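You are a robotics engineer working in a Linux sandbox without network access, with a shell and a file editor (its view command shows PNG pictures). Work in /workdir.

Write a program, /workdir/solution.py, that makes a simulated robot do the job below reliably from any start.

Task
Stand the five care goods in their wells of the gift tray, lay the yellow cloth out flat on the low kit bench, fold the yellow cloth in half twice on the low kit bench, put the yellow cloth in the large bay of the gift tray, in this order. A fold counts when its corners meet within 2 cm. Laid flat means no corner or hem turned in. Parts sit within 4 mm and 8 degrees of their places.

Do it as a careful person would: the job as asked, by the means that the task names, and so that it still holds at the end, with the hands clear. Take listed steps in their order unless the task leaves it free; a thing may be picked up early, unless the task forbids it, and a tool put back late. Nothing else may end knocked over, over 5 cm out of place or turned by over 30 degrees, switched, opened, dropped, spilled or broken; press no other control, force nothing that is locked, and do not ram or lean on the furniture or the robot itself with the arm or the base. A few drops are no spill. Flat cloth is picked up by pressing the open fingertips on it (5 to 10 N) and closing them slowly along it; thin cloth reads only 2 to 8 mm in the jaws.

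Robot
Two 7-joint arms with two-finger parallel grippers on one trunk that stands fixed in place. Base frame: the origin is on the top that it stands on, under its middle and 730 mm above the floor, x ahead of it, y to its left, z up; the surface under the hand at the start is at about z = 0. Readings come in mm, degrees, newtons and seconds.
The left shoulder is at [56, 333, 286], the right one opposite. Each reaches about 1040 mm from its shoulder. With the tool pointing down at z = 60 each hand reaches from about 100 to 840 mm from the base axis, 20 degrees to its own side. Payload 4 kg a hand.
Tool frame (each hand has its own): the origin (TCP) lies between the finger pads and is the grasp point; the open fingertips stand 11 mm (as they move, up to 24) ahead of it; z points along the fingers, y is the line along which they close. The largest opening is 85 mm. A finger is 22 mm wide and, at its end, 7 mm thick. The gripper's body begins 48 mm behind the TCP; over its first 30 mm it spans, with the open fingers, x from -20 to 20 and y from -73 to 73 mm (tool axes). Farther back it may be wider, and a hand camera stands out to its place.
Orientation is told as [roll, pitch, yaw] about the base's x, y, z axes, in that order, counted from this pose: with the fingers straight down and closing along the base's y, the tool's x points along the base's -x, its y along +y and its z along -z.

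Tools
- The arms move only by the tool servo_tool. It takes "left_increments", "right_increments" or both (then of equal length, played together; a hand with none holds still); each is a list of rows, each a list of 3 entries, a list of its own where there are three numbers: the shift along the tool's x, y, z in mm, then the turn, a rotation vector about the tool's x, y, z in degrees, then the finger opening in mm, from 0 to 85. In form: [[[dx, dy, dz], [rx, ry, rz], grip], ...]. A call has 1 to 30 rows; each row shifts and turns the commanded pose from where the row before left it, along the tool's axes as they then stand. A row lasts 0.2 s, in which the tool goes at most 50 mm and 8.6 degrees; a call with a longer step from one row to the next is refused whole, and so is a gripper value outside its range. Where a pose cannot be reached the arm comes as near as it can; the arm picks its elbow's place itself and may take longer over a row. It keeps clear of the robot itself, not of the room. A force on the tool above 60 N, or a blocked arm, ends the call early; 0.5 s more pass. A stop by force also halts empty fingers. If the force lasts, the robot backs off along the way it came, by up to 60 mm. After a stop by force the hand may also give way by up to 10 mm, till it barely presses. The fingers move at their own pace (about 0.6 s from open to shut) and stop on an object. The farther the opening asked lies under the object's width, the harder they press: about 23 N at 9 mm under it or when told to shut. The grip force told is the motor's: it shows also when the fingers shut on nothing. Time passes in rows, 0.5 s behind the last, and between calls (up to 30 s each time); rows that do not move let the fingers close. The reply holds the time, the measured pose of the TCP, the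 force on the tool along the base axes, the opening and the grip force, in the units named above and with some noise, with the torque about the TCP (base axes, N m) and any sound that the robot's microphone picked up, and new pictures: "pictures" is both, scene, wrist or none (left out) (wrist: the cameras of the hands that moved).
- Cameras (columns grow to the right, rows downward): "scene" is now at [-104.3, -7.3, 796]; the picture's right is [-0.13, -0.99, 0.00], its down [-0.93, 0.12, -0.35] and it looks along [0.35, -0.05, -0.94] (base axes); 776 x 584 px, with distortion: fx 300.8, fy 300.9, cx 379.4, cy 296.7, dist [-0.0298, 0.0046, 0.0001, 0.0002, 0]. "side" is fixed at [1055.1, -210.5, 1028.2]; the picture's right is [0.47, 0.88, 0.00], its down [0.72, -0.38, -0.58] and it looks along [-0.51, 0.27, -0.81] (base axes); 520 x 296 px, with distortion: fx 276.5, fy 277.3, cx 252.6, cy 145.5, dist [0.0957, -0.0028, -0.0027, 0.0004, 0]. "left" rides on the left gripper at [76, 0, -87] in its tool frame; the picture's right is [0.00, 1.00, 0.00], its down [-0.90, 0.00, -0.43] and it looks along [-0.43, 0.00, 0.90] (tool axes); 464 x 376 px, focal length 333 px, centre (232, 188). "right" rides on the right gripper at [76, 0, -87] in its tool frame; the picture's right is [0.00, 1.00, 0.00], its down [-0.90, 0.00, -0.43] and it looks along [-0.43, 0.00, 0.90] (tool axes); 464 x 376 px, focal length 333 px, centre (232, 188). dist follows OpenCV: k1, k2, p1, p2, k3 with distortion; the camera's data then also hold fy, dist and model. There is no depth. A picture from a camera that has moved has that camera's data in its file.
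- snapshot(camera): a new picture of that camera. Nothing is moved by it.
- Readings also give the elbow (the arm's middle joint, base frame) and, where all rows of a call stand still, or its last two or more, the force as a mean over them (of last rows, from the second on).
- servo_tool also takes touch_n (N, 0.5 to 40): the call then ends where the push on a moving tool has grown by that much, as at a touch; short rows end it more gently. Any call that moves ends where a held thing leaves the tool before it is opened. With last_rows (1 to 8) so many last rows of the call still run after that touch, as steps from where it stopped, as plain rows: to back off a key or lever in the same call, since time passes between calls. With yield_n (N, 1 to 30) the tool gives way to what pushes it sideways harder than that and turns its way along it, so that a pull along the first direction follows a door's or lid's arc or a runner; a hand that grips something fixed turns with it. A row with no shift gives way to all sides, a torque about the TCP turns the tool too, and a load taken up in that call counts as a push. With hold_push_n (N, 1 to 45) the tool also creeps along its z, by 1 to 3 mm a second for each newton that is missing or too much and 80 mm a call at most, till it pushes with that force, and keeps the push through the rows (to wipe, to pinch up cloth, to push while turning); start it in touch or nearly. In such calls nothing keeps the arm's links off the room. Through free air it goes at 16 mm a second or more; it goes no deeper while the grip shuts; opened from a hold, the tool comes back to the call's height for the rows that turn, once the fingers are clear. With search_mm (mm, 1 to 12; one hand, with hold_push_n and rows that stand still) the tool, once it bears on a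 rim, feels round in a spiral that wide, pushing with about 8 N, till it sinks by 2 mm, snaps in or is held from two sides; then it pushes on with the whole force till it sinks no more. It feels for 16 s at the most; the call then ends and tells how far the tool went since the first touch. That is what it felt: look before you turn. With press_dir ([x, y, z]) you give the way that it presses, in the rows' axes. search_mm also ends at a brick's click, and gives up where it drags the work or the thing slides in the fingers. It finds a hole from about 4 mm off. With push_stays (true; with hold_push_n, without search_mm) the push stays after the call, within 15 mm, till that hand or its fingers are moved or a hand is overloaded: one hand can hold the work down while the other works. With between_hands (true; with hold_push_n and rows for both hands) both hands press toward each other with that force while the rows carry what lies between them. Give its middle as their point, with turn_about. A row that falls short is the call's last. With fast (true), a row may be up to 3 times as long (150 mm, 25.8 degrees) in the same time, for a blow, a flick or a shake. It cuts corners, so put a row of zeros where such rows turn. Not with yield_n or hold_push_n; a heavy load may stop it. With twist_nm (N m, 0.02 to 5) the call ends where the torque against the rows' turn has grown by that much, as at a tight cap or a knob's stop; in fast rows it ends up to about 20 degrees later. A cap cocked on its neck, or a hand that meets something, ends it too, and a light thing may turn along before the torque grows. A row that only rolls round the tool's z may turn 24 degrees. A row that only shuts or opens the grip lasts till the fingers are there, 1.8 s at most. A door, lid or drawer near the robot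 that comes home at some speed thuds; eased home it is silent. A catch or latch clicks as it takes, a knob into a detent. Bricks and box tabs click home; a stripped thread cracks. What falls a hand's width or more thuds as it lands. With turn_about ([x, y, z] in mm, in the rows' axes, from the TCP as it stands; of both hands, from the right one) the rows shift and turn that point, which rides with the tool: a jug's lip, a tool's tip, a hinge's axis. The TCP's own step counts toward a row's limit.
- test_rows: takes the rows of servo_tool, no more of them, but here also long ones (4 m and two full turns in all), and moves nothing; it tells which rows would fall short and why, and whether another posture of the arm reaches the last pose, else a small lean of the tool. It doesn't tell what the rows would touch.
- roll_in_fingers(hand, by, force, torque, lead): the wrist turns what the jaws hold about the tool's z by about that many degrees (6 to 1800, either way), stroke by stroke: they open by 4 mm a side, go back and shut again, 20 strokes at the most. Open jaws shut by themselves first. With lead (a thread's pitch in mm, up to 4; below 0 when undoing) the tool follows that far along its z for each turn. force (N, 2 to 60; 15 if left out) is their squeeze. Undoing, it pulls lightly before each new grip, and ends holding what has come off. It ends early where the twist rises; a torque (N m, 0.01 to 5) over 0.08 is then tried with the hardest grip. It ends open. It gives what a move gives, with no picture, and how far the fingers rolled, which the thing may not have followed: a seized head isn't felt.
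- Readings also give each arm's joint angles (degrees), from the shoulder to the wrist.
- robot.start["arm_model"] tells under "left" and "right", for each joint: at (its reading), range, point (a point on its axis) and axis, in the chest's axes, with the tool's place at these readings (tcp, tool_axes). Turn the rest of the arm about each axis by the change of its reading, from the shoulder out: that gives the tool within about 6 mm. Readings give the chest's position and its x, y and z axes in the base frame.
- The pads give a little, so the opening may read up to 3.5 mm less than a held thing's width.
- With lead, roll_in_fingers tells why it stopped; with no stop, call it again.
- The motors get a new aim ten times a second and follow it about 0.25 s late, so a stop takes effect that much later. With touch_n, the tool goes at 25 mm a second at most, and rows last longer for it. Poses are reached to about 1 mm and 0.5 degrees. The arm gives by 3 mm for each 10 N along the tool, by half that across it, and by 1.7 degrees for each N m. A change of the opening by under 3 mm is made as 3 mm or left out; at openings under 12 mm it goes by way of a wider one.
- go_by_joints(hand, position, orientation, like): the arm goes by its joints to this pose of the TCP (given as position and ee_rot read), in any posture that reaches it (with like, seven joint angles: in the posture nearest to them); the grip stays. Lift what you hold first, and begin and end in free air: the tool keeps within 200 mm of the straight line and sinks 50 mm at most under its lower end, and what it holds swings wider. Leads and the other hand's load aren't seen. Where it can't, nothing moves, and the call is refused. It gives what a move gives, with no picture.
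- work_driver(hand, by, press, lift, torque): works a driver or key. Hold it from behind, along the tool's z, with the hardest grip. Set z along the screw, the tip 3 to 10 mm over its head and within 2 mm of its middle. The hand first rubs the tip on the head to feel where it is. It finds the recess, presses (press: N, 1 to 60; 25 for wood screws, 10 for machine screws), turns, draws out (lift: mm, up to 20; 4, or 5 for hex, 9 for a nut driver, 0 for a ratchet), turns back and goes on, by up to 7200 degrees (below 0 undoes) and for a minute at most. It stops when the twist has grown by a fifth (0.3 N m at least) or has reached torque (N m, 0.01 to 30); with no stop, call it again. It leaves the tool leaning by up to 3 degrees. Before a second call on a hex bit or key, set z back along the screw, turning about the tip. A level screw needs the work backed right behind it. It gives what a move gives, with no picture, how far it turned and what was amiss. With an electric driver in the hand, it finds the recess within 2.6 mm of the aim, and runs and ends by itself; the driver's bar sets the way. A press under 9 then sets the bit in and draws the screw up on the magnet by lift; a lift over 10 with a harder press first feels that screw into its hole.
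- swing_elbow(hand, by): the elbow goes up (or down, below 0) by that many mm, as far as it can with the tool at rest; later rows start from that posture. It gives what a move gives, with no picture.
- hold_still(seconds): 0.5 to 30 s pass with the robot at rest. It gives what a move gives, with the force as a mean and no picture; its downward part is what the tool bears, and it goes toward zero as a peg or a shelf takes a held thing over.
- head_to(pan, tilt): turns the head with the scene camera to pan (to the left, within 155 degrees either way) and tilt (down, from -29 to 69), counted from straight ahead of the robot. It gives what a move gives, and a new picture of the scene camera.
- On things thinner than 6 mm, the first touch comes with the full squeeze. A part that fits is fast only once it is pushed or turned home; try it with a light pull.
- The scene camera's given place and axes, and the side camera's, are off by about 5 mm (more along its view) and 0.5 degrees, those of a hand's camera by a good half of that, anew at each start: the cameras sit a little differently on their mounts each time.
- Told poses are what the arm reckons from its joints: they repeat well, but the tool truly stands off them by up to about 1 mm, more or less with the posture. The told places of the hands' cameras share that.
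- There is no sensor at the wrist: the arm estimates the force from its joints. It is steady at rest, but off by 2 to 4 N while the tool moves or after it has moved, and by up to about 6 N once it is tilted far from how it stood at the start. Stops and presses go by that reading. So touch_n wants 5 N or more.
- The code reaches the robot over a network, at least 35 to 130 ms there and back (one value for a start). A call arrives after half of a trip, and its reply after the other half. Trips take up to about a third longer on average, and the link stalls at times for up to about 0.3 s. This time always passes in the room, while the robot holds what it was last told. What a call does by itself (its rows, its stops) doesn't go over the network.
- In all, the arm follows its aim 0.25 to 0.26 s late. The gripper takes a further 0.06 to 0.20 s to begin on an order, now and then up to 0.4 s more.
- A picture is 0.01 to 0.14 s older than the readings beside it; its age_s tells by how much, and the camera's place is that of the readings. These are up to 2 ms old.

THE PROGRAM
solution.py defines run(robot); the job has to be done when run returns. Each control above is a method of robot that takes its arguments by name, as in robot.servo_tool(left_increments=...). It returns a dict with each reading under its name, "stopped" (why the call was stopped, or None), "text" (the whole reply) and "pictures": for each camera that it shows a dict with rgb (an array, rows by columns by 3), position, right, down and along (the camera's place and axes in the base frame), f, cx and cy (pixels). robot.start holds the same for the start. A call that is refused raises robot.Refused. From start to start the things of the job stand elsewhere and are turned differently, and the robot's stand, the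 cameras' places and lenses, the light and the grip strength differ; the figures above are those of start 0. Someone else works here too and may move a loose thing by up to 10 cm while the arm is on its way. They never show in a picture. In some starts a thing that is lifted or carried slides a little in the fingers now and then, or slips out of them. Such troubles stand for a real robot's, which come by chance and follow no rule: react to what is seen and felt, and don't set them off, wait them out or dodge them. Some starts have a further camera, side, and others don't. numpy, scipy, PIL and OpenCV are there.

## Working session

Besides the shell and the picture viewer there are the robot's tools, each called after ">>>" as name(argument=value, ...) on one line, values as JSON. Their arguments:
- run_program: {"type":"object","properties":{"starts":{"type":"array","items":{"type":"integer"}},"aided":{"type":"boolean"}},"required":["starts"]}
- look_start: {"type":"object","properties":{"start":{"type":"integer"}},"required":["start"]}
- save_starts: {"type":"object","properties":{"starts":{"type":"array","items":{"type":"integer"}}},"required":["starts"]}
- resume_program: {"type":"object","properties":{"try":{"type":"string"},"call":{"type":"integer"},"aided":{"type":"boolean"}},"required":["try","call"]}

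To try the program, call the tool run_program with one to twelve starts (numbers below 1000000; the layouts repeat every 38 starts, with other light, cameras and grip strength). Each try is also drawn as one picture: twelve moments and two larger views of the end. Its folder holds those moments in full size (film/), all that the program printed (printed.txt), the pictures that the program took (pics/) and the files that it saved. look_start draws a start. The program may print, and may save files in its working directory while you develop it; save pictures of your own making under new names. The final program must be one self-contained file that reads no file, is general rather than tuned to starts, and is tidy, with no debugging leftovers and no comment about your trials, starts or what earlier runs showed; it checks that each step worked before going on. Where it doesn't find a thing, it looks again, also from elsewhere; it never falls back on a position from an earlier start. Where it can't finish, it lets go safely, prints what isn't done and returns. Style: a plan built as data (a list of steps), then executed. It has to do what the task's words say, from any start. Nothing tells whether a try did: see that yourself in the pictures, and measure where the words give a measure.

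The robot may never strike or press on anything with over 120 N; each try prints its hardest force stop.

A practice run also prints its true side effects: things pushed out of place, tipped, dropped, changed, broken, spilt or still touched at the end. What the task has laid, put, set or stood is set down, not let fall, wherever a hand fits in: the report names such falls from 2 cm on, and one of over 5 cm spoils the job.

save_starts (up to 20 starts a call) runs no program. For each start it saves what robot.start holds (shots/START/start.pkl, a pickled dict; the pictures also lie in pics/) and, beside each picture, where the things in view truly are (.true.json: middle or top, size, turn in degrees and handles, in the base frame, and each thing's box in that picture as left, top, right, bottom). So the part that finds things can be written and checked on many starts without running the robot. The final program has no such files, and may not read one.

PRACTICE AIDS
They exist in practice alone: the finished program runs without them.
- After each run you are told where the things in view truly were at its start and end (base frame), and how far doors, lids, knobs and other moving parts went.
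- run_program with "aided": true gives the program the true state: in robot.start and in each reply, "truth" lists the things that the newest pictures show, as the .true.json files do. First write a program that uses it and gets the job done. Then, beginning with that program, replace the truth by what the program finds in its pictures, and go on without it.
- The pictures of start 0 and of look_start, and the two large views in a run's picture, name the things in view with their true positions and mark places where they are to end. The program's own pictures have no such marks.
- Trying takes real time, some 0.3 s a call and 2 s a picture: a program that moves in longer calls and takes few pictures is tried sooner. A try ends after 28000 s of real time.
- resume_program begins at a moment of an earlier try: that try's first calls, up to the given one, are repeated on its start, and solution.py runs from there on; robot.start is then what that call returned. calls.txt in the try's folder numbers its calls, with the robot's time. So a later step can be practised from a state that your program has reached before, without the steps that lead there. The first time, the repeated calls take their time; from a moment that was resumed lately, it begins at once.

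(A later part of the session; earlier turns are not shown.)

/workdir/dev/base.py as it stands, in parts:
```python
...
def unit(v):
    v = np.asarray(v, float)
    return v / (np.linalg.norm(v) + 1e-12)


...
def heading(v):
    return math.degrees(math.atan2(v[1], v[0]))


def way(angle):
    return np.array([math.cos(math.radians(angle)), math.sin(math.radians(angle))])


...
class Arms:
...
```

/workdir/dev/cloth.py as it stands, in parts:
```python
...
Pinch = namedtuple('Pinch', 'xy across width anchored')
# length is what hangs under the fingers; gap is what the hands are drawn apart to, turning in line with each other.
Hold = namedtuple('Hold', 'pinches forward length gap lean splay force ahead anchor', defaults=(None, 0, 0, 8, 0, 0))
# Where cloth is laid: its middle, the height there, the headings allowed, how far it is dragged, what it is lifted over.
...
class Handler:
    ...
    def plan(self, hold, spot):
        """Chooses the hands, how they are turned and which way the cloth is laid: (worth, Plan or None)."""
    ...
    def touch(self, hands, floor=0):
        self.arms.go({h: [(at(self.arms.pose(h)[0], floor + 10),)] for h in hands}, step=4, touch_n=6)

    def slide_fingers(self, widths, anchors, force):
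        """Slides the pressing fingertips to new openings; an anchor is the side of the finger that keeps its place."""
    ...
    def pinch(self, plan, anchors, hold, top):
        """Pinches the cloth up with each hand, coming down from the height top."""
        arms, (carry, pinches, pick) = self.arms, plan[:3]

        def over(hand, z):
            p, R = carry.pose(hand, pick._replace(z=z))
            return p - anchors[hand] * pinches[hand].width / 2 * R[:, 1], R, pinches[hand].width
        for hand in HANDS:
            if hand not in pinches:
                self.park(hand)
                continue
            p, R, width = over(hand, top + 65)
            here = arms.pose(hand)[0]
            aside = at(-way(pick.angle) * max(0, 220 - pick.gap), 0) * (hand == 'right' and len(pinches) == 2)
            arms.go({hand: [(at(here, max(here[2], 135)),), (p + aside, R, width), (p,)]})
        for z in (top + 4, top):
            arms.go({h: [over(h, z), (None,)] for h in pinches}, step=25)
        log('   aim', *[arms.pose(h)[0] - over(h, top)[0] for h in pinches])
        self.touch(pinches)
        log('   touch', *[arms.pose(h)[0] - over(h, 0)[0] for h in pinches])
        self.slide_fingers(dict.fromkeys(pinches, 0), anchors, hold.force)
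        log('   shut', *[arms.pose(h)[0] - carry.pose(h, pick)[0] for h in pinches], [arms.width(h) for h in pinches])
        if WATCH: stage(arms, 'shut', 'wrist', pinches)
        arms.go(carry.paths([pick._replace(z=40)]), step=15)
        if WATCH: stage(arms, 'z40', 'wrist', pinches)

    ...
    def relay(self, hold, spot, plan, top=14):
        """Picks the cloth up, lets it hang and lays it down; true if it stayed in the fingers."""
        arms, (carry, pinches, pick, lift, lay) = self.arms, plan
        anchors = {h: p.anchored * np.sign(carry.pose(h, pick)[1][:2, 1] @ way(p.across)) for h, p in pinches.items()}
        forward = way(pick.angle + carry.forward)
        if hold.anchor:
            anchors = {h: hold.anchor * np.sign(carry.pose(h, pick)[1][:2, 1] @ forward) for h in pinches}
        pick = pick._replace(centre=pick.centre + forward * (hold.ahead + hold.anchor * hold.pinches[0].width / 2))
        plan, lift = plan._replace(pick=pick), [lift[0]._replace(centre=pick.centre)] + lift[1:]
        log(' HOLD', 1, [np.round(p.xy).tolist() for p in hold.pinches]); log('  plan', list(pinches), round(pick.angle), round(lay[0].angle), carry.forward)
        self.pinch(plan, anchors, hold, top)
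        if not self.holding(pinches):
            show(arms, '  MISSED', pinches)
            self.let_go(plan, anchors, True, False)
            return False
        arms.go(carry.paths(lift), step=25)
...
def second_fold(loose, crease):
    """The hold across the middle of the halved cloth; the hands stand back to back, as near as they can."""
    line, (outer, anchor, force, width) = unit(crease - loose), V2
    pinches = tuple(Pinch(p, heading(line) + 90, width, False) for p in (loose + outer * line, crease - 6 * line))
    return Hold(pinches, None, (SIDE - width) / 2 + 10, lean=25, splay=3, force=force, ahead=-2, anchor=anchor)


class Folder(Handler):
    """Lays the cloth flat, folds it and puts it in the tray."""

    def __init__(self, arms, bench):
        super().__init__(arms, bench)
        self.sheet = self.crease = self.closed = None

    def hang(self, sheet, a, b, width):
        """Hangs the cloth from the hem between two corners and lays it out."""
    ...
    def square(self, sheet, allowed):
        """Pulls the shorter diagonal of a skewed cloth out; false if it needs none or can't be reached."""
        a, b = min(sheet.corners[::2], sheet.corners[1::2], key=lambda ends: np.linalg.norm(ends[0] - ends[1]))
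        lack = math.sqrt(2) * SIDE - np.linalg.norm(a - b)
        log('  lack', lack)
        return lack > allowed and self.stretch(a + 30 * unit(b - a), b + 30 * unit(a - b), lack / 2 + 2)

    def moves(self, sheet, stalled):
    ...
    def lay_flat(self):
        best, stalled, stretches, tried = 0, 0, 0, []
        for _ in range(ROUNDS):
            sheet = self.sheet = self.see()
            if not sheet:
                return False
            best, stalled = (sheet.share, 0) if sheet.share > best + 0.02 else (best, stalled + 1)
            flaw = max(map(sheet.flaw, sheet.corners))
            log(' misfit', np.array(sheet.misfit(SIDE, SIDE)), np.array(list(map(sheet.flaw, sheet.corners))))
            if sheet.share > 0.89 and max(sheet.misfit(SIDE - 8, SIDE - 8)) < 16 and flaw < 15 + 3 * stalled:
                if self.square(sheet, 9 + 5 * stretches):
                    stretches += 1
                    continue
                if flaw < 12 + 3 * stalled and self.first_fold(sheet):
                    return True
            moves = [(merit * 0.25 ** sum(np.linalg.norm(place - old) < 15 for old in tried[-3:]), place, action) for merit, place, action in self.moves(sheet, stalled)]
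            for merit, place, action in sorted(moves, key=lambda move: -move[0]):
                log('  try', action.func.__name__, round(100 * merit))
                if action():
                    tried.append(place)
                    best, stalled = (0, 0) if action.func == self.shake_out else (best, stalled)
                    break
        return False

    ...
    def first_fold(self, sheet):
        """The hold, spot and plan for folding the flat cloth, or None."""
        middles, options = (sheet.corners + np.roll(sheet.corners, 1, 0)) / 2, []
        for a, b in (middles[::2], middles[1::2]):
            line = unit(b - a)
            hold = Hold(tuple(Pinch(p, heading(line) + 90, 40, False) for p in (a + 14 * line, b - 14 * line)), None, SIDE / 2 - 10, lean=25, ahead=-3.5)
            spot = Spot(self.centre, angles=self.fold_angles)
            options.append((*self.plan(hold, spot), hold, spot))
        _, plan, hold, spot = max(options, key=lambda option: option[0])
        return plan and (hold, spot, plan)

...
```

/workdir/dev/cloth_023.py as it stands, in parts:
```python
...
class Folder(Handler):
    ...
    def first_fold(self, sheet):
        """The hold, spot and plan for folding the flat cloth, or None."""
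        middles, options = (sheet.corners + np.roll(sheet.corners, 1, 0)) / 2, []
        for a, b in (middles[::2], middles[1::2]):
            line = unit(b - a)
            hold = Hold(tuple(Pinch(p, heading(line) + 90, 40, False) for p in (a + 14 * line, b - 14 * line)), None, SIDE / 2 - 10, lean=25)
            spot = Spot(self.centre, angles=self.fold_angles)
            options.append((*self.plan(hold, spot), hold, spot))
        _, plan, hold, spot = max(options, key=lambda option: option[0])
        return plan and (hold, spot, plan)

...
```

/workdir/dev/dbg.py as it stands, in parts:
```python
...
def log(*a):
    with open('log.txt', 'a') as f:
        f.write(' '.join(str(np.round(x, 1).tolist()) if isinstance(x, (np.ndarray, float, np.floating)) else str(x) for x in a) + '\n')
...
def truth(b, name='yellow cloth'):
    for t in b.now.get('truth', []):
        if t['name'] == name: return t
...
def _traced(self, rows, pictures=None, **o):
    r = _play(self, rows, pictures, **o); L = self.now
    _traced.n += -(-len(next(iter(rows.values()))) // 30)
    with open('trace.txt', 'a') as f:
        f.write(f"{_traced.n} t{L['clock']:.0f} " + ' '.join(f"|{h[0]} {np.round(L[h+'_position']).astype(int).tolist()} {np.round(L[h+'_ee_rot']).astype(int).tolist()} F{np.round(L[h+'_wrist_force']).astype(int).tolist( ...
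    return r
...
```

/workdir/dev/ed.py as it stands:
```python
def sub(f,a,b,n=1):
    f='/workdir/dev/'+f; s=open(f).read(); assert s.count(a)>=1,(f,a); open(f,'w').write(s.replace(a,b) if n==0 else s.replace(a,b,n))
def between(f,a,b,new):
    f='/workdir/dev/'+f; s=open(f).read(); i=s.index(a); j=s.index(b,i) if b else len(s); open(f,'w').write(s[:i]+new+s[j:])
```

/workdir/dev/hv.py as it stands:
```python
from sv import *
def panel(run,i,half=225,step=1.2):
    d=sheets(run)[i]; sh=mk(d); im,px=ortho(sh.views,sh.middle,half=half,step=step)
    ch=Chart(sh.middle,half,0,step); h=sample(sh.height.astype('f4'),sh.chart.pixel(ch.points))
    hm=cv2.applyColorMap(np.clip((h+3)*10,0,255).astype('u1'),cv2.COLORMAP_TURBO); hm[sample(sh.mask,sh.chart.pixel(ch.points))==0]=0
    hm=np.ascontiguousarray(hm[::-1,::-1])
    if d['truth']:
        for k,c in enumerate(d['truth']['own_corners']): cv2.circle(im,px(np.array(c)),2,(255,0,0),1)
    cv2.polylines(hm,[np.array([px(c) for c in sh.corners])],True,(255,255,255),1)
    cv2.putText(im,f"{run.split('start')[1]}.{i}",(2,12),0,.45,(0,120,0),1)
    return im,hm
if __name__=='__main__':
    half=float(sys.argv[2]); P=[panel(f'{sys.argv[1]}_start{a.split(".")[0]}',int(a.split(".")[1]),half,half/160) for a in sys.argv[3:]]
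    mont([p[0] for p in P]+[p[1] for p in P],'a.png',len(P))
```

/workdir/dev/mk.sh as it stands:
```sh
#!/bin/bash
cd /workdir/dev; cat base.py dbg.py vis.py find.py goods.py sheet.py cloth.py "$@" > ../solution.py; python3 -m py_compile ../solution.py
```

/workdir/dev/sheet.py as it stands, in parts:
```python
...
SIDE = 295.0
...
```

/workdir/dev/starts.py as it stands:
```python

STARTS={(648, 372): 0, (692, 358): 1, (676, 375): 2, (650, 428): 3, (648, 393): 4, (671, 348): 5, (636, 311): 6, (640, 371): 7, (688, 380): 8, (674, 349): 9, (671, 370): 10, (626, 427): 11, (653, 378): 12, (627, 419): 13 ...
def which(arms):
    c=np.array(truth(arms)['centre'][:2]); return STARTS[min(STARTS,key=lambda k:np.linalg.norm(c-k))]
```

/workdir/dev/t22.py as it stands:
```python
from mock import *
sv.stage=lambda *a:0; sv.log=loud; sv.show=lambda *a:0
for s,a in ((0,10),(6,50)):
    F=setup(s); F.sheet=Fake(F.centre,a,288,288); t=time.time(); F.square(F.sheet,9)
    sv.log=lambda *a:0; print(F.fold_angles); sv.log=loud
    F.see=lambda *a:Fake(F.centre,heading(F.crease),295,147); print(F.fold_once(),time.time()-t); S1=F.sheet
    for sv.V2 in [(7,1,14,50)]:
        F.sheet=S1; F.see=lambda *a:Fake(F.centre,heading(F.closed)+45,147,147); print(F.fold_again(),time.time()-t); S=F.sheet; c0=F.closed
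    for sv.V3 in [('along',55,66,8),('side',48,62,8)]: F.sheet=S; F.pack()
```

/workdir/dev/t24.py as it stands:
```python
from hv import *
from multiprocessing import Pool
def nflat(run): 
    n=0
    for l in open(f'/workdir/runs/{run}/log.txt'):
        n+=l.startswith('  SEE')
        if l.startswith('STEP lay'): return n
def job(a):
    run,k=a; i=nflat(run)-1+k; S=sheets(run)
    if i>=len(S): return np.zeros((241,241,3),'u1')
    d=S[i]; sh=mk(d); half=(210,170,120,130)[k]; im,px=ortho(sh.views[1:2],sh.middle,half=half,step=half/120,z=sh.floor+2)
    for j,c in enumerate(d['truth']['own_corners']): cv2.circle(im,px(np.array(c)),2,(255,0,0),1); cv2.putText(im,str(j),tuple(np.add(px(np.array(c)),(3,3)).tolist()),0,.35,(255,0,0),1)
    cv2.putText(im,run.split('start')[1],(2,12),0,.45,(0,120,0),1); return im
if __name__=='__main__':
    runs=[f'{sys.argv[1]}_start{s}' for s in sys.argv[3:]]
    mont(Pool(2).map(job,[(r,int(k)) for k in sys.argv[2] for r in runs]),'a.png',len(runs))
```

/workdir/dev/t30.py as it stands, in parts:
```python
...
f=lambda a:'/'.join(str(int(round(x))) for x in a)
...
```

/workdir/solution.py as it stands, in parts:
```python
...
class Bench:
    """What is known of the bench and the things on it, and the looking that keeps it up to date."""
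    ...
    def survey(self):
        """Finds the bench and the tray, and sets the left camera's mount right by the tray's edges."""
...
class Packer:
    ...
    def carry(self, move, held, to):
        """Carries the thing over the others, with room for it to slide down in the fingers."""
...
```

```bash
cd /workdir/dev; export OMP_NUM_THREADS=1 OPENBLAS_NUM_THREADS=1
python3 - <<'E'
from ed import *
sub('cloth.py',"force ahead anchor', defaults=(None, 0, 0, 8, 0, 0))","force anchor seq', defaults=(None, 0, 0, 8, 0, False))")
sub('cloth.py',"forward * (hold.ahead + hold.anchor * hold.pinches[0].width / 2))","forward * hold.anchor * hold.pinches[0].width / 2)")
between('cloth.py',"    line, (outer, anchor","class Folder",'''    line, (outer, anchor, force, width, seq) = unit(crease - loose), V2
    pinches = tuple(Pinch(p, heading(line) + 90, width, False) for p in (loose + outer * line, crease - 6 * line))
    return Hold(pinches, None, (SIDE - width) / 2 + 10, lean=25, splay=3, force=force, anchor=anchor, seq=seq)


''')
sub('cloth.py',"lean=25, ahead=-3.5)","lean=25)")
between('cloth.py',"        self.touch(pinches)\n        log('   touch'","        log('   shut'",'''        for hands in [[h] for h in list(pinches)[::-1]] if hold.seq else [pinches]:
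            self.touch(hands)
            self.slide_fingers(dict.fromkeys(hands, 0), anchors, hold.force)
''')
sub('cloth.py',"        log('  lack', lack)\n","        log('  lack', lack)\n        self.short = unit(b - a) if self.short is None else self.short\n")
sub('cloth.py',"        self.sheet = self.crease = self.closed = None","        self.sheet = self.short = self.crease = self.closed = None")
sub('cloth.py',"                    tried.append(place)\n","                    tried.append(place)\n                    self.short = self.short if action.func == self.smooth else None\n")
sub('cloth.py',"            options.append((*self.plan(hold, spot), hold, spot))\n","""            worth, plan = self.plan(hold, spot)
            suits = plan and self.short @ way(plan.pick.angle) * (self.short @ way(plan.pick.angle + plan.carry.forward)) < 0
            options.append((worth * (4 if suits else 1), plan, hold, spot))
""")
E
cat > x7.py <<'E'
ROUNDS=6; WATCH=False
V2=(14,0,14,50,False); V3=('across',18,64,8); FLAT=('pat',)
def run(robot):
    global V2,V3,WATCH,FLAT
    arms=Arms(robot); k=[0,4,7,37,25,27,36,17,30,22,5,14].index(which(arms))
    V2=[(16,0,14,50,False),(16,1,14,50,False),(16,0,14,44,True),(16,0,24,46,False)][k%4]; V3=[('across',27,84,8),('across',32,85,8),('across',27,84,14)][k%3]; log('V',V2,V3,FLAT)
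    bench=Bench(arms); bench.survey(); f=Folder(arms,bench); out=[]
    steps=(f.lay_flat,f.fold_once,f.fold_again,f.pack)
    for i,step in enumerate(steps):
        WATCH=i>1
        ok=step(); log('STEP',step.__name__,ok,arms.now['clock'],_traced.n)
        C=np.array(truth(arms)['own_corners']); D=np.sort(np.linalg.norm(C[:,None]-C,axis=-1),axis=1)
        out.append(round(D[:,1 if step==f.fold_once else 3].max()) if i else ok)
        if not ok and (i==0 or out[-1]>35): break
    print(out)
E
./mk.sh xs.py starts.py x7.py; sed -i 's/\[(7,1,14,50)\]/[(16,0,14,44,True)]/; s/\[(.along.,55,66,8),(.side.,48,62,8)\]/[("across",27,84,8)]/' t22.py;  python3 t22.py 2>&1 | cut -c1-150 | head -16
```

```text
  lack 9.9
 HOLD 1 [[490.0, 92.0], [290.0, -192.0]]
  plan stretch 4.9
[75, 90]
  plan 1131.7 [['left', 'right'], 10, 75, -90, 150]
  plan 1332.9 [['left', 'right'], 100, 75, -90, 150]
 HOLD 1 [[518.0, -27.0], [262.0, -73.0]]
  plan ['left', 'right'] 10 75 -90
 misfit [0 0 0] [0 0 0 0]
True 15.45606541633606
  plan 562.9 [['left', 'right'], 165, 180, 90, 150]
 HOLD 1 [[334.0, -35.0], [455.0, -67.0]]
  plan ['left', 'right'] 165 180 90
 misfit [0 0 0] [0 0 0 0]
True 17.271623373031616
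  plan 187.9 [['left'], 135, 90, 0.0, 60]
```

>>> run_program(starts=[38,42,45,75,63,65,74,55,68,60,43,52], aided=true)

```text
start 38: the program ran to its end; ended at 219 s after 67 calls; force stops 0; side effects: none; picture: runs/025_start38/film.png
truly, at the start (base frame, mm): tin of table wax middle [458.0, 497.0, 22.0], turned 179.0 degrees; small oil bottle middle [564.0, 493.0, 17.0], turned -140.0 degrees; turned wax dauber middle [375.0, 619.0, 36.0], turned 57.0 degrees; blue filler stick middle [345.0, 651.0, 33.0], turned -49.0 degrees; red rubbing block middle [421.0, 690.0, 24.0], turned -90.0 degrees; yellow cloth middle [648.0, 372.0, 18.0], its own corners [[719.0, 419.0, 1.0], [616.0, 445.0, 1.0], [555.0, 298.0, 1.0], [738.0, 358.0, 5.0]], 29% lying open; low kit bench top [304.0, 92.0, 0.0], turned -135.0 degrees; large bay of the gift tray top [297.0, 396.0, 6.0], turned -135.0 degrees; care goods board middle [426.0, 592.0, 10.0], turned -136.0 degrees; gift tray middle [322.0, 371.0, 13.0], turned -135.0 degrees
truly, at the end (base frame, mm): tin of table wax middle [458.0, 497.0, 22.0], turned 179.0 degrees; small oil bottle middle [564.0, 493.0, 17.0], turned -140.0 degrees; turned wax dauber middle [375.0, 619.0, 36.0], turned 57.0 degrees; blue filler stick middle [345.0, 651.0, 33.0], turned -49.0 degrees; red rubbing block middle [421.0, 690.0, 24.0], turned -90.0 degrees; yellow cloth middle [398.0, -47.0, 6.0], its own corners [[419.0, 59.0, 1.0], [337.0, 26.0, 2.0], [319.0, 26.0, 1.0], [420.0, 53.0, 1.0]], 31% lying open; low kit bench top [304.0, 92.0, 0.0], turned -135.0 degrees; large bay of the gift tray top [297.0, 396.0, 6.0], turned -135.0 degrees; rough oak board middle [42.0, -651.0, 61.0], turned 45.0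 degrees; banding parts board middle [361.0, -134.0, -214.0], turned -135.0 degrees; oak pressure bar middle [424.0, -198.0, -205.0], turned -135.0 degrees; gift tray middle [322.0, 371.0, 13.0], turned -135.0 degrees
[True, 7, 105]

start 42: the program ran to its end; ended at 295 s after 100 calls; force stops 0; side effects: none; picture: runs/025_start42/film.png
truly, at the start (base frame, mm): tin of table wax middle [521.0, 518.0, 22.0], turned -85.0 degrees; small oil bottle middle [634.0, 542.0, 17.0], turned 55.0 degrees; turned wax dauber middle [427.0, 557.0, 36.0], turned 104.0 degrees; blue filler stick middle [534.0, 602.0, 33.0], turned -49.0 degrees; red rubbing block middle [369.0, 680.0, 15.0], turned 131.0 degrees; yellow cloth middle [648.0, 393.0, 16.0], its own corners [[703.0, 460.0, 4.0], [588.0, 440.0, 1.0], [579.0, 315.0, 14.0], [731.0, 379.0, 2.0]], 28% lying open; low kit bench top [304.0, 92.0, 0.0], turned -135.0 degrees; large bay of the gift tray top [297.0, 396.0, 6.0], turned -135.0 degrees; care goods board middle [471.0, 591.0, 10.0], turned -125.0 degrees; gift tray middle [322.0, 371.0, 13.0], turned -135.0 degrees
truly, at the end (base frame, mm): tin of table wax middle [521.0, 518.0, 22.0], turned -85.0 degrees; small oil bottle middle [634.0, 542.0, 17.0], turned 55.0 degrees; turned wax dauber middle [427.0, 557.0, 36.0], turned 104.0 degrees; blue filler stick middle [534.0, 602.0, 33.0], turned -49.0 degrees; red rubbing block middle [369.0, 680.0, 15.0], turned 131.0 degrees; yellow cloth middle [395.0, -40.0, 2.0], its own corners [[503.0, 135.0, 1.0], [260.0, 43.0, 1.0], [289.0, -215.0, 3.0], [534.0, -115.0, 1.0]], 94% lying open; low kit bench top [304.0, 92.0, 0.0], turned -135.0 degrees; large bay of the gift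 tray top [297.0, 396.0, 6.0], turned -135.0 degrees; gift tray middle [322.0, 371.0, 13.0], turned -135.0 degrees
[False]

start 45: the program ran to its end; ended at 396 s after 135 calls; force stops 0; side effects: none; picture: runs/025_start45/film.png
truly, at the start (base frame, mm): tin of table wax middle [357.0, 659.0, 20.0], turned 68.0 degrees; small oil bottle middle [588.0, 504.0, 17.0], turned -141.0 degrees; turned wax dauber middle [374.0, 563.0, 36.0], turned -74.0 degrees; blue filler stick middle [428.0, 607.0, 33.0], turned -12.0 degrees; red rubbing block middle [403.0, 728.0, 13.0], turned -44.0 degrees; yellow cloth middle [640.0, 371.0, 17.0], its own corners [[696.0, 443.0, 1.0], [586.0, 406.0, 1.0], [573.0, 276.0, 1.0], [741.0, 364.0, 2.0]], 30% lying open; low kit bench top [304.0, 92.0, 0.0], turned -135.0 degrees; large bay of the gift tray top [297.0, 396.0, 6.0], turned -135.0 degrees; care goods board middle [436.0, 585.0, 10.0], turned -141.0 degrees
truly, at the end (base frame, mm): tin of table wax middle [357.0, 659.0, 20.0], turned 68.0 degrees; small oil bottle middle [588.0, 504.0, 17.0], turned -141.0 degrees; turned wax dauber middle [374.0, 563.0, 36.0], turned -74.0 degrees; blue filler stick middle [428.0, 607.0, 33.0], turned -12.0 degrees; red rubbing block middle [403.0, 728.0, 13.0], turned -44.0 degrees; yellow cloth middle [300.0, 403.0, 12.0], its own corners [[314.0, 503.0, 11.0], [304.0, 500.0, 14.0], [303.0, 494.0, 9.0], [318.0, 498.0, 7.0]], 25% lying open; low kit bench top [304.0, 92.0, 0.0], turned -135.0 degrees; large bay of the gift tray top [297.0, 396.0, 6.0], turned -135.0 degrees; gift tray middle [322.0, 371.0, 13.0], turned -135.0 degrees; care goods board middle [436.0, 585.0, 10.0], turned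 -141.0 degrees; rough oak board middle [42.0, -651.0, 61.0], turned 45.0 degrees
[True, 7, 14, 16]

start 75: the program ran to its end; ended at 328 s after 110 calls; force stops 0; side effects: none; picture: runs/025_start75/film.png
truly, at the start (base frame, mm): tin of table wax middle [432.0, 492.0, 22.0], turned -139.0 degrees; small oil bottle middle [456.0, 593.0, 51.0], turned 39.0 degrees; turned wax dauber middle [362.0, 642.0, 36.0], turned 179.0 degrees; blue filler stick middle [508.0, 659.0, 24.0], turned 13.0 degrees; red rubbing block middle [526.0, 506.0, 21.0], turned -96.0 degrees; yellow cloth middle [644.0, 404.0, 15.0], its own corners [[708.0, 464.0, 4.0], [596.0, 466.0, 1.0], [607.0, 391.0, 37.0], [762.0, 391.0, 4.0]], 28% lying open; low kit bench top [304.0, 92.0, 0.0], turned -135.0 degrees; large bay of the gift tray top [297.0, 396.0, 6.0], turned -135.0 degrees; care goods board middle [426.0, 572.0, 10.0], turned -139.0 degrees; gift tray middle [322.0, 371.0, 13.0], turned -135.0 degrees
truly, at the end (base frame, mm): tin of table wax middle [432.0, 492.0, 22.0], turned -139.0 degrees; small oil bottle middle [456.0, 593.0, 51.0], turned 39.0 degrees; turned wax dauber middle [362.0, 642.0, 36.0], turned 179.0 degrees; blue filler stick middle [508.0, 659.0, 24.0], turned 13.0 degrees; red rubbing block middle [526.0, 506.0, 21.0], turned -96.0 degrees; yellow cloth middle [306.0, 401.0, 15.0], its own corners [[316.0, 485.0, 7.0], [301.0, 501.0, 7.0], [304.0, 502.0, 7.0], [307.0, 496.0, 7.0]], 21% lying open; low kit bench top [304.0, 92.0, 0.0], turned -135.0 degrees; large bay of the gift tray top [297.0, 396.0, 6.0], turned -135.0 degrees; gift tray middle [322.0, 371.0, 13.0], turned -135.0 degrees; care goods board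 middle [426.0, 572.0, 10.0], turned -139.0 degrees; rough oak board middle [42.0, -651.0, 61.0], turned 45.0 degrees
[True, 7, 24, 22]

start 63: the program ran to its end; ended at 315 s after 107 calls; force stops 0; side effects: none; picture: runs/025_start63/film.png
truly, at the start (base frame, mm): tin of table wax middle [475.0, 505.0, 22.0], turned -94.0 degrees; small oil bottle middle [468.0, 621.0, 51.0], turned 78.0 degrees; turned wax dauber middle [343.0, 611.0, 36.0], turned -62.0 degrees; blue filler stick middle [390.0, 477.0, 20.0], turned -80.0 degrees; red rubbing block middle [391.0, 687.0, 20.0], turned 81.0 degrees; yellow cloth middle [647.0, 441.0, 18.0], its own corners [[737.0, 504.0, 4.0], [605.0, 481.0, 1.0], [588.0, 437.0, 26.0], [730.0, 386.0, 5.0]], 23% lying open; low kit bench top [304.0, 92.0, 0.0], turned -135.0 degrees; large bay of the gift tray top [297.0, 396.0, 6.0], turned -135.0 degrees; care goods board middle [445.0, 576.0, 10.0], turned -139.0 degrees; gift tray middle [322.0, 371.0, 13.0], turned -135.0 degrees
truly, at the end (base frame, mm): tin of table wax middle [475.0, 505.0, 22.0], turned -94.0 degrees; small oil bottle middle [468.0, 621.0, 51.0], turned 78.0 degrees; turned wax dauber middle [343.0, 611.0, 36.0], turned -62.0 degrees; blue filler stick middle [390.0, 477.0, 20.0], turned -80.0 degrees; red rubbing block middle [391.0, 687.0, 20.0], turned 81.0 degrees; yellow cloth middle [304.0, 406.0, 15.0], its own corners [[309.0, 511.0, 7.0], [307.0, 510.0, 10.0], [306.0, 491.0, 7.0], [323.0, 484.0, 7.0]], 22% lying open; low kit bench top [304.0, 92.0, 0.0], turned -135.0 degrees; large bay of the gift tray top [297.0, 396.0, 6.0], turned -135.0 degrees; gift tray middle [322.0, 371.0, 13.0], turned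 -135.0 degrees; care goods board middle [445.0, 576.0, 10.0], turned -139.0 degrees; rough oak board middle [42.0, -651.0, 61.0], turned 45.0 degrees
[True, 4, 16, 31]

start 65: the program ran to its end; ended at 341 s after 110 calls; force stops 0; side effects: none; picture: runs/025_start65/film.png
truly, at the start (base frame, mm): tin of table wax middle [529.0, 521.0, 22.0], turned -87.0 degrees; small oil bottle middle [528.0, 631.0, 51.0], turned -2.0 degrees; turned wax dauber middle [417.0, 602.0, 36.0], turned -83.0 degrees; blue filler stick middle [435.0, 446.0, 24.0], turned 33.0 degrees; red rubbing block middle [339.0, 589.0, 22.0], turned -144.0 degrees; yellow cloth middle [635.0, 387.0, 16.0], its own corners [[717.0, 461.0, 2.0], [594.0, 429.0, 1.0], [609.0, 365.0, 39.0], [749.0, 369.0, 4.0]], 32% lying open; low kit bench top [304.0, 92.0, 0.0], turned -135.0 degrees; large bay of the gift tray top [297.0, 396.0, 6.0], turned -135.0 degrees; care goods board middle [467.0, 579.0, 10.0], turned -127.0 degrees; gift tray middle [322.0, 371.0, 13.0], turned -135.0 degrees
truly, at the end (base frame, mm): tin of table wax middle [529.0, 521.0, 22.0], turned -87.0 degrees; small oil bottle middle [528.0, 631.0, 51.0], turned -2.0 degrees; turned wax dauber middle [417.0, 602.0, 36.0], turned -83.0 degrees; blue filler stick middle [435.0, 446.0, 24.0], turned 33.0 degrees; red rubbing block middle [339.0, 589.0, 22.0], turned -144.0 degrees; yellow cloth middle [307.0, 400.0, 15.0], its own corners [[300.0, 488.0, 7.0], [307.0, 494.0, 8.0], [297.0, 500.0, 7.0], [291.0, 498.0, 8.0]], 25% lying open; low kit bench top [304.0, 92.0, 0.0], turned -135.0 degrees; large bay of the gift tray top [297.0, 396.0, 6.0], turned -135.0 degrees; gift tray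 middle [322.0, 371.0, 13.0], turned -135.0 degrees; care goods board middle [467.0, 579.0, 10.0], turned -127.0 degrees; rough oak board middle [42.0, -651.0, 61.0], turned 45.0 degrees
[True, 16, 22, 16]

start 74: the program ran to its end; ended at 243 s after 76 calls; force stops 0; side effects: none; picture: runs/025_start74/film.png
truly, at the start (base frame, mm): tin of table wax middle [478.0, 473.0, 22.0], turned -58.0 degrees; small oil bottle middle [530.0, 584.0, 51.0], turned 105.0 degrees; turned wax dauber middle [476.0, 742.0, 14.0], turned -47.0 degrees; blue filler stick middle [411.0, 620.0, 33.0], turned 8.0 degrees; red rubbing block middle [501.0, 658.0, 20.0], turned -28.0 degrees; yellow cloth middle [676.0, 370.0, 16.0], its own corners [[749.0, 432.0, 15.0], [631.0, 427.0, 1.0], [630.0, 357.0, 42.0], [788.0, 354.0, 5.0]], 26% lying open; low kit bench top [304.0, 92.0, 0.0], turned -135.0 degrees; large bay of the gift tray top [297.0, 396.0, 6.0], turned -135.0 degrees; care goods board middle [443.0, 567.0, 10.0], turned -133.0 degrees; gift tray middle [322.0, 371.0, 13.0], turned -135.0 degrees
truly, at the end (base frame, mm): tin of table wax middle [478.0, 473.0, 22.0], turned -58.0 degrees; small oil bottle middle [530.0, 584.0, 51.0], turned 105.0 degrees; turned wax dauber middle [476.0, 742.0, 14.0], turned -47.0 degrees; blue filler stick middle [411.0, 620.0, 33.0], turned 8.0 degrees; red rubbing block middle [501.0, 658.0, 20.0], turned -28.0 degrees; yellow cloth middle [402.0, -33.0, 6.0], its own corners [[346.0, -120.0, 1.0], [305.0, -46.0, 6.0], [301.0, -58.0, 7.0], [341.0, -109.0, 6.0]], 30% lying open; low kit bench top [304.0, 92.0, 0.0], turned -135.0 degrees; large bay of the gift tray top [297.0, 396.0, 6.0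], turned -135.0 degrees; rough oak board middle [42.0, -651.0, 61.0], turned 45.0 degrees; banding parts board middle [361.0, -134.0, -214.0], turned -135.0 degrees; oak pressure bar middle [424.0, -198.0, -205.0], turned -135.0 degrees; gift tray middle [322.0, 371.0, 13.0], turned -135.0 degrees
[True, 11, 85]

start 55: the program ran to its end; ended at 285 s after 90 calls; force stops 0; side effects: none; picture: runs/025_start55/film.png
truly, at the start (base frame, mm): tin of table wax middle [409.0, 514.0, 22.0], turned 29.0 degrees; small oil bottle middle [583.0, 581.0, 42.0], turned 27.0 degrees; turned wax dauber middle [505.0, 413.0, 14.0], turned 48.0 degrees; blue filler stick middle [464.0, 598.0, 33.0], turned -136.0 degrees; red rubbing block middle [542.0, 646.0, 13.0], turned 23.0 degrees; yellow cloth middle [634.0, 384.0, 16.0], its own corners [[715.0, 446.0, 1.0], [596.0, 433.0, 1.0], [519.0, 257.0, 1.0], [715.0, 322.0, 2.0]], 37% lying open; low kit bench top [304.0, 92.0, 0.0], turned -135.0 degrees; large bay of the gift tray top [297.0, 396.0, 6.0], turned -135.0 degrees; care goods board middle [437.0, 578.0, 10.0], turned -136.0 degrees; gift tray middle [322.0, 371.0, 13.0], turned -135.0 degrees
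truly, at the end (base frame, mm): tin of table wax middle [409.0, 514.0, 22.0], turned 29.0 degrees; small oil bottle middle [583.0, 581.0, 42.0], turned 27.0 degrees; turned wax dauber middle [505.0, 413.0, 14.0], turned 48.0 degrees; blue filler stick middle [464.0, 598.0, 33.0], turned -136.0 degrees; red rubbing block middle [542.0, 646.0, 13.0], turned 23.0 degrees; yellow cloth middle [423.0, -30.0, 7.0], its own corners [[499.0, 23.0, 1.0], [503.0, 73.0, 9.0], [311.0, 22.0, 1.0], [319.0, 19.0, 1.0]], 34% lying open; low kit bench top [304.0, 92.0, 0.0], turned -135.0 degrees; large bay of the gift tray top [297.0, 396.0, 6.0], turned -135.0 degrees; rough oak board middle [42.0, -651.0, 61.0], turned 45.0 degrees; banding parts board middle [361.0, -134.0, -214.0], turned -135.0 degrees; oak pressure bar middle [424.0, -198.0, -205.0], turned -135.0 degrees; gift tray middle [322.0, 371.0, 13.0], turned -135.0 degrees
[True, 8, 199]

start 68: the program ran to its end; ended at 245 s after 75 calls; force stops 0; side effects: none; picture: runs/025_start68/film.png
truly, at the start (base frame, mm): tin of table wax middle [452.0, 464.0, 22.0], turned 153.0 degrees; small oil bottle middle [571.0, 590.0, 42.0], turned -30.0 degrees; turned wax dauber middle [392.0, 604.0, 36.0], turned -70.0 degrees; blue filler stick middle [494.0, 670.0, 24.0], turned 117.0 degrees; red rubbing block middle [296.0, 617.0, 13.0], turned -17.0 degrees; yellow cloth middle [667.0, 394.0, 18.0], its own corners [[714.0, 469.0, 1.0], [629.0, 400.0, 1.0], [611.0, 295.0, 1.0], [769.0, 431.0, 3.0]], 31% lying open; low kit bench top [304.0, 92.0, 0.0], turned -135.0 degrees; large bay of the gift tray top [297.0, 396.0, 6.0], turned -135.0 degrees; care goods board middle [435.0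, 570.0, 10.0], turned -134.0 degrees; gift tray middle [322.0, 371.0, 13.0], turned -135.0 degrees
truly, at the end (base frame, mm): tin of table wax middle [452.0, 464.0, 22.0], turned 153.0 degrees; small oil bottle middle [571.0, 590.0, 42.0], turned -30.0 degrees; turned wax dauber middle [392.0, 604.0, 36.0], turned -70.0 degrees; blue filler stick middle [494.0, 670.0, 24.0], turned 117.0 degrees; red rubbing block middle [296.0, 617.0, 13.0], turned -17.0 degrees; yellow cloth middle [397.0, -24.0, 8.0], its own corners [[352.0, -123.0, 1.0], [313.0, -54.0, 9.0], [289.0, -35.0, 1.0], [335.0, -104.0, 1.0]], 32% lying open; low kit bench top [304.0, 92.0, 0.0], turned -135.0 degrees; large bay of the gift tray top [297.0, 396.0, 6.0], turned -135.0 degrees; rough oak board middle [42.0, -651.0, 61.0], turned 45.0 degrees; banding parts board middle [361.0, -134.0, -214.0], turned -135.0 degrees; oak pressure bar middle [424.0, -198.0, -205.0], turned -135.0 degrees; gift tray middle [322.0, 371.0, 13.0], turned -135.0 degrees
[True, 9, 108]

start 60: the program ran to its end; ended at 353 s after 115 calls; force stops 0; side effects: none; picture: runs/025_start60/film.png
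truly, at the start (base frame, mm): tin of table wax middle [482.0, 480.0, 19.0], turned 155.0 degrees; small oil bottle middle [604.0, 614.0, 17.0], turned -63.0 degrees; turned wax dauber middle [430.0, 684.0, 36.0], turned -168.0 degrees; blue filler stick middle [478.0, 585.0, 33.0], turned -44.0 degrees; red rubbing block middle [384.0, 508.0, 21.0], turned 57.0 degrees; yellow cloth middle [647.0, 413.0, 16.0], its own corners [[700.0, 495.0, 1.0], [602.0, 433.0, 1.0], [579.0, 312.0, 1.0], [767.0, 420.0, 2.0]], 32% lying open; low kit bench top [304.0, 92.0, 0.0], turned -135.0 degrees; large bay of the gift tray top [297.0, 396.0, 6.0], turned -135.0 degrees; gift tray middle [322.0, 371.0, 13.0], turned -135.0 degrees; care goods board middle [447.0, 589.0, 10.0], turned -150.0 degrees
truly, at the end (base frame, mm): tin of table wax middle [482.0, 480.0, 19.0], turned 155.0 degrees; small oil bottle middle [604.0, 614.0, 17.0], turned -63.0 degrees; turned wax dauber middle [430.0, 684.0, 36.0], turned -168.0 degrees; blue filler stick middle [478.0, 585.0, 33.0], turned -44.0 degrees; red rubbing block middle [384.0, 508.0, 21.0], turned 57.0 degrees; yellow cloth middle [289.0, 395.0, 16.0], its own corners [[279.0, 496.0, 9.0], [276.0, 494.0, 10.0], [291.0, 481.0, 7.0], [298.0, 485.0, 7.0]], 23% lying open; low kit bench top [304.0, 92.0, 0.0], turned -135.0 degrees; large bay of the gift tray top [297.0, 396.0, 6.0], turned -135.0 degrees; gift tray middle [322.0, 371.0, 13.0], turned -135.0 degrees; care goods board middle [447.0, 589.0, 10.0], turned -150.0 degrees; rough oak board middle [42.0, -651.0, 61.0], turned 45.0 degrees
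[True, 7, 19, 24]

start 43: the program ran to its end; ended at 335 s after 112 calls; force stops 0; side effects: none; picture: runs/025_start43/film.png
truly, at the start (base frame, mm): tin of table wax middle [481.0, 463.0, 19.0], turned 117.0 degrees; small oil bottle middle [463.0, 719.0, 42.0], turned 158.0 degrees; turned wax dauber middle [472.0, 581.0, 36.0], turned 100.0 degrees; blue filler stick middle [370.0, 538.0, 33.0], turned 68.0 degrees; red rubbing block middle [509.0, 655.0, 15.0], turned -136.0 degrees; yellow cloth middle [671.0, 348.0, 14.0], its own corners [[759.0, 429.0, 1.0], [618.0, 421.0, 1.0], [557.0, 255.0, 2.0], [739.0, 310.0, 1.0]], 37% lying open; low kit bench top [304.0, 92.0, 0.0], turned -135.0 degrees; large bay of the gift tray top [297.0, 396.0, 6.0], turned -135.0 degrees; care goods board middle [436.0, 576.0, 10.0], turned -133.0 degrees; gift tray middle [322.0, 371.0, 13.0], turned -135.0 degrees
truly, at the end (base frame, mm): tin of table wax middle [481.0, 463.0, 19.0], turned 117.0 degrees; small oil bottle middle [463.0, 719.0, 42.0], turned 158.0 degrees; turned wax dauber middle [472.0, 581.0, 36.0], turned 100.0 degrees; blue filler stick middle [370.0, 538.0, 33.0], turned 68.0 degrees; red rubbing block middle [509.0, 655.0, 15.0], turned -136.0 degrees; yellow cloth middle [295.0, 405.0, 18.0], its own corners [[293.0, 480.0, 7.0], [317.0, 484.0, 7.0], [300.0, 502.0, 7.0], [296.0, 503.0, 7.0]], 20% lying open; low kit bench top [304.0, 92.0, 0.0], turned -135.0 degrees; large bay of the gift tray top [297.0, 396.0, 6.0], turned -135.0 degrees; gift tray middle [322.0, 371.0, 13.0], turned -135.0 degrees; care goods board middle [436.0, 576.0, 10.0], turned -133.0 degrees; rough oak board middle [42.0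, -651.0, 61.0], turned 45.0 degrees
[True, 10, 15, 28]

start 52: the program ran to its end; ended at 271 s after 89 calls; force stops 0; side effects: none; picture: runs/025_start52/film.png
truly, at the start (base frame, mm): tin of table wax middle [557.0, 553.0, 22.0], turned -173.0 degrees; small oil bottle middle [480.0, 637.0, 51.0], turned 32.0 degrees; turned wax dauber middle [366.0, 563.0, 36.0], turned 142.0 degrees; blue filler stick middle [399.0, 597.0, 33.0], turned 3.0 degrees; red rubbing block middle [434.0, 700.0, 21.0], turned -158.0 degrees; yellow cloth middle [623.0, 375.0, 15.0], its own corners [[701.0, 450.0, 3.0], [584.0, 419.0, 1.0], [522.0, 288.0, 1.0], [747.0, 353.0, 3.0]], 35% lying open; low kit bench top [304.0, 92.0, 0.0], turned -135.0 degrees; large bay of the gift tray top [297.0, 396.0, 6.0], turned -135.0 degrees; care goods board middle [448.0, 566.0, 10.0], turned -142.0 degrees; gift tray middle [322.0, 371.0, 13.0], turned -135.0 degrees
truly, at the end (base frame, mm): tin of table wax middle [557.0, 553.0, 22.0], turned -173.0 degrees; small oil bottle middle [480.0, 637.0, 51.0], turned 32.0 degrees; turned wax dauber middle [366.0, 563.0, 36.0], turned 142.0 degrees; blue filler stick middle [399.0, 597.0, 33.0], turned 3.0 degrees; red rubbing block middle [434.0, 700.0, 21.0], turned -158.0 degrees; yellow cloth middle [295.0, 407.0, 13.0], its own corners [[298.0, 500.0, 7.0], [293.0, 485.0, 7.0], [307.0, 507.0, 10.0], [301.0, 508.0, 7.0]], 25% lying open; low kit bench top [304.0, 92.0, 0.0], turned -135.0 degrees; large bay of the gift tray top [297.0, 396.0, 6.0], turned -135.0 degrees; gift tray middle [322.0, 371.0, 13.0], turned -135.0 degrees; care goods board middle [448.0, 566.0, 10.0], turned -142.0 degrees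; rough oak board middle [42.0, -651.0, 61.0], turned 45.0 degrees
[True, 4, 14, 26]
```

```bash
cd /workdir/dev; export OMP_NUM_THREADS=1 OPENBLAS_NUM_THREADS=1; python3 t28.py 2 025; python3 t28.py 3 025; python3 t30.py 025 | cut -c1-15,58-140; python3 t24.py 025 123 38 45 75 63 74 55 68 43
```

```text
25.38 16,0,14,50,False f1 len 2/-3/2/-4 lat -2/-4/0/-2 w [2.0,2.4] hang -43/0/0/-41 end len -58/-6/0/-53 lat 0/-91/-88/-17 = 105
25.43 16,0,14,44,True f1 len 2/-2/4/-3 lat 0/-2/-7/-7 w [3.2,2.4] hang -5/0/0/-5 end len -9/-2/0/-2 lat 0/-5/-3/-9 = 15
25.45 16,0,14,44,True f1 len -1/1/2/-1 lat -4/-7/-6/0 w [3.2,2.3] hang -11/-1/0/-5 end len -13/-2/0/-3 lat 0/-9/-6/-3 = 14
25.52 16,0,24,46,False f1 len -4/0/0/1 lat 0/0/-3/-6 w [3.7,2.3] hang -8/0/-3/-1 end len -14/-3/0/0 lat 0/-1/0/-2 = 14
25.55 16,0,24,46,False f1 len 0/3/-4/2 lat 0/-3/-5/-1 w [2.4,2.0] hang -38/0/0/-36 end len -54/-50/0/-51 lat -8/-188/-192/0 = 199
25.60 16,1,14,50,False f1 len 2/-1/5/-2 lat 0/-2/-9/-7 w [3.9,2.1] hang -6/-2/0/-19 end len -12/-3/0/-17 lat -4/-11/-6/0 = 19
25.63 16,0,14,50,False f1 len 1/0/2/0 lat 0/-2/-4/-3 w [4.0,2.3] hang -14/0/0/-8 end len -15/-2/0/-5 lat 0/-9/-6/-4 = 16
25.65 16,1,14,50,False f1 len -2/-12/0/2 lat 0/-7/-2/-1 w [3.3,2.2] hang -16/-7/0/-5 end len -18/-2/0/-2 lat 0/-14/-9/-10 = 22
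25.68 16,0,14,50,False f1 len 0/-8/1/0 lat -3/-8/-4/0 w [2.0,2.4] hang -50/-5/0/-38 end len -63/-24/0/-46 lat 0/-69/-88/-19 = 108
25.74 16,0,14,44,True f1 len 4/-4/6/-1 lat 0/-1/-8/-1 w [2.1,2.3] hang -34/-4/0/-36 end len -45/-4/0/-40 lat 0/-74/-62/-11 = 85
25.75 16,0,24,46,False f1 len -2/-1/1/0 lat -6/0/-9/-11 w [3.1,3.1] hang -21/-1/0/-6 end len -21/0/0/-3 lat 0/-12/-11/-16 = 24
25.43 across,32,85,8 15 shut 21(11)[7.2] z40 16(11) up 23(22)[4.5] laid 23(16) free 27(20) pat 28(28)
25.45 across,27,84,14 14 shut 17(12)[3.2] z40 17(11) up 17(11)[2.9] laid 17(8) free 22(12) pat 16(16)
25.52 across,27,84,14 14 shut 36(10)[3.9] z40 36(9) up 37(30)[3.9] laid 38(19) free 39(33) pat 26(26)
25.60 across,27,84,8 19 shut 24(15)[4.4] z40 24(15) up 24(18)[2.3] laid 23(14) free 21(21) pat 24(24)
25.63 across,32,85,8 16 shut 37(11)[6.0] z40 33(11) up 27(22)[5.6] laid 28(16) free 22(19) pat 31(31)
25.65 across,27,84,14 22 shut 24(15)[6.3] z40 22(16) up 23(23)[5.5] laid 24(20) free 28(17) pat 16(16)
25.75 across,27,84,8 24 shut 12(8)[5.1] z40 12(8) up 11(9)[5.1] laid 12(9) free 15(15) pat 22(22)
25.38  0/1/3/2   | top-bottom out L,R -7/6    pred 0/-1    long -2/2   hems b,t 293/292 z 1/2/1/1 
25.43  2/3/1/0   | top-bottom out L,R -7/3    pred 1/-3    long 0/2    hems b,t 297/293 z 1/8/1/3 
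25.45  0/1/3/2   | top-bottom out L,R -3/-2   pred 2/-6    long 7/4    hems b,t 297/292 z 1/1/1/3 
25.52  3/2/0/1   | top-bottom out L,R -1/-4   pred -5/-1   long 3/0    hems b,t 295/290 z 1/1/1/3 
25.55  1/2/0/3   | top-bottom out L,R 6/-3    pred -3/2    long 5/3    hems b,t 293/295 z 1/1/1/5 
25.60  0/1/3/2   | top-bottom out L,R -7/4    pred -9/6    long 2/2    hems b,t 298/295 z 1/2/1/4 
25.63  0/1/3/2   | top-bottom out L,R -2/1    pred 7/-2    long 1/2    hems b,t 297/295 z 1/2/1/4 
25.65  2/3/1/0   | top-bottom out L,R 2/9     pred -1/20   long 1/7    hems b,t 282/293 z 1/7/7/18
25.68  2/3/1/0   | top-bottom out L,R -1/8    pred -5/7    long 4/5    hems b,t 288/294 z 1/4/1/2 
25.74  2/3/1/0   | top-bottom out L,R -7/8    pred -3/5    long 6/1    hems b,t 296/296 z 1/6/1/2 
25.75  2/1/3/0   | top-bottom out L,R -1/-2   pred -1/-2   long -2/-6  hems b,t 294/292 z 1/2/1/4 
```

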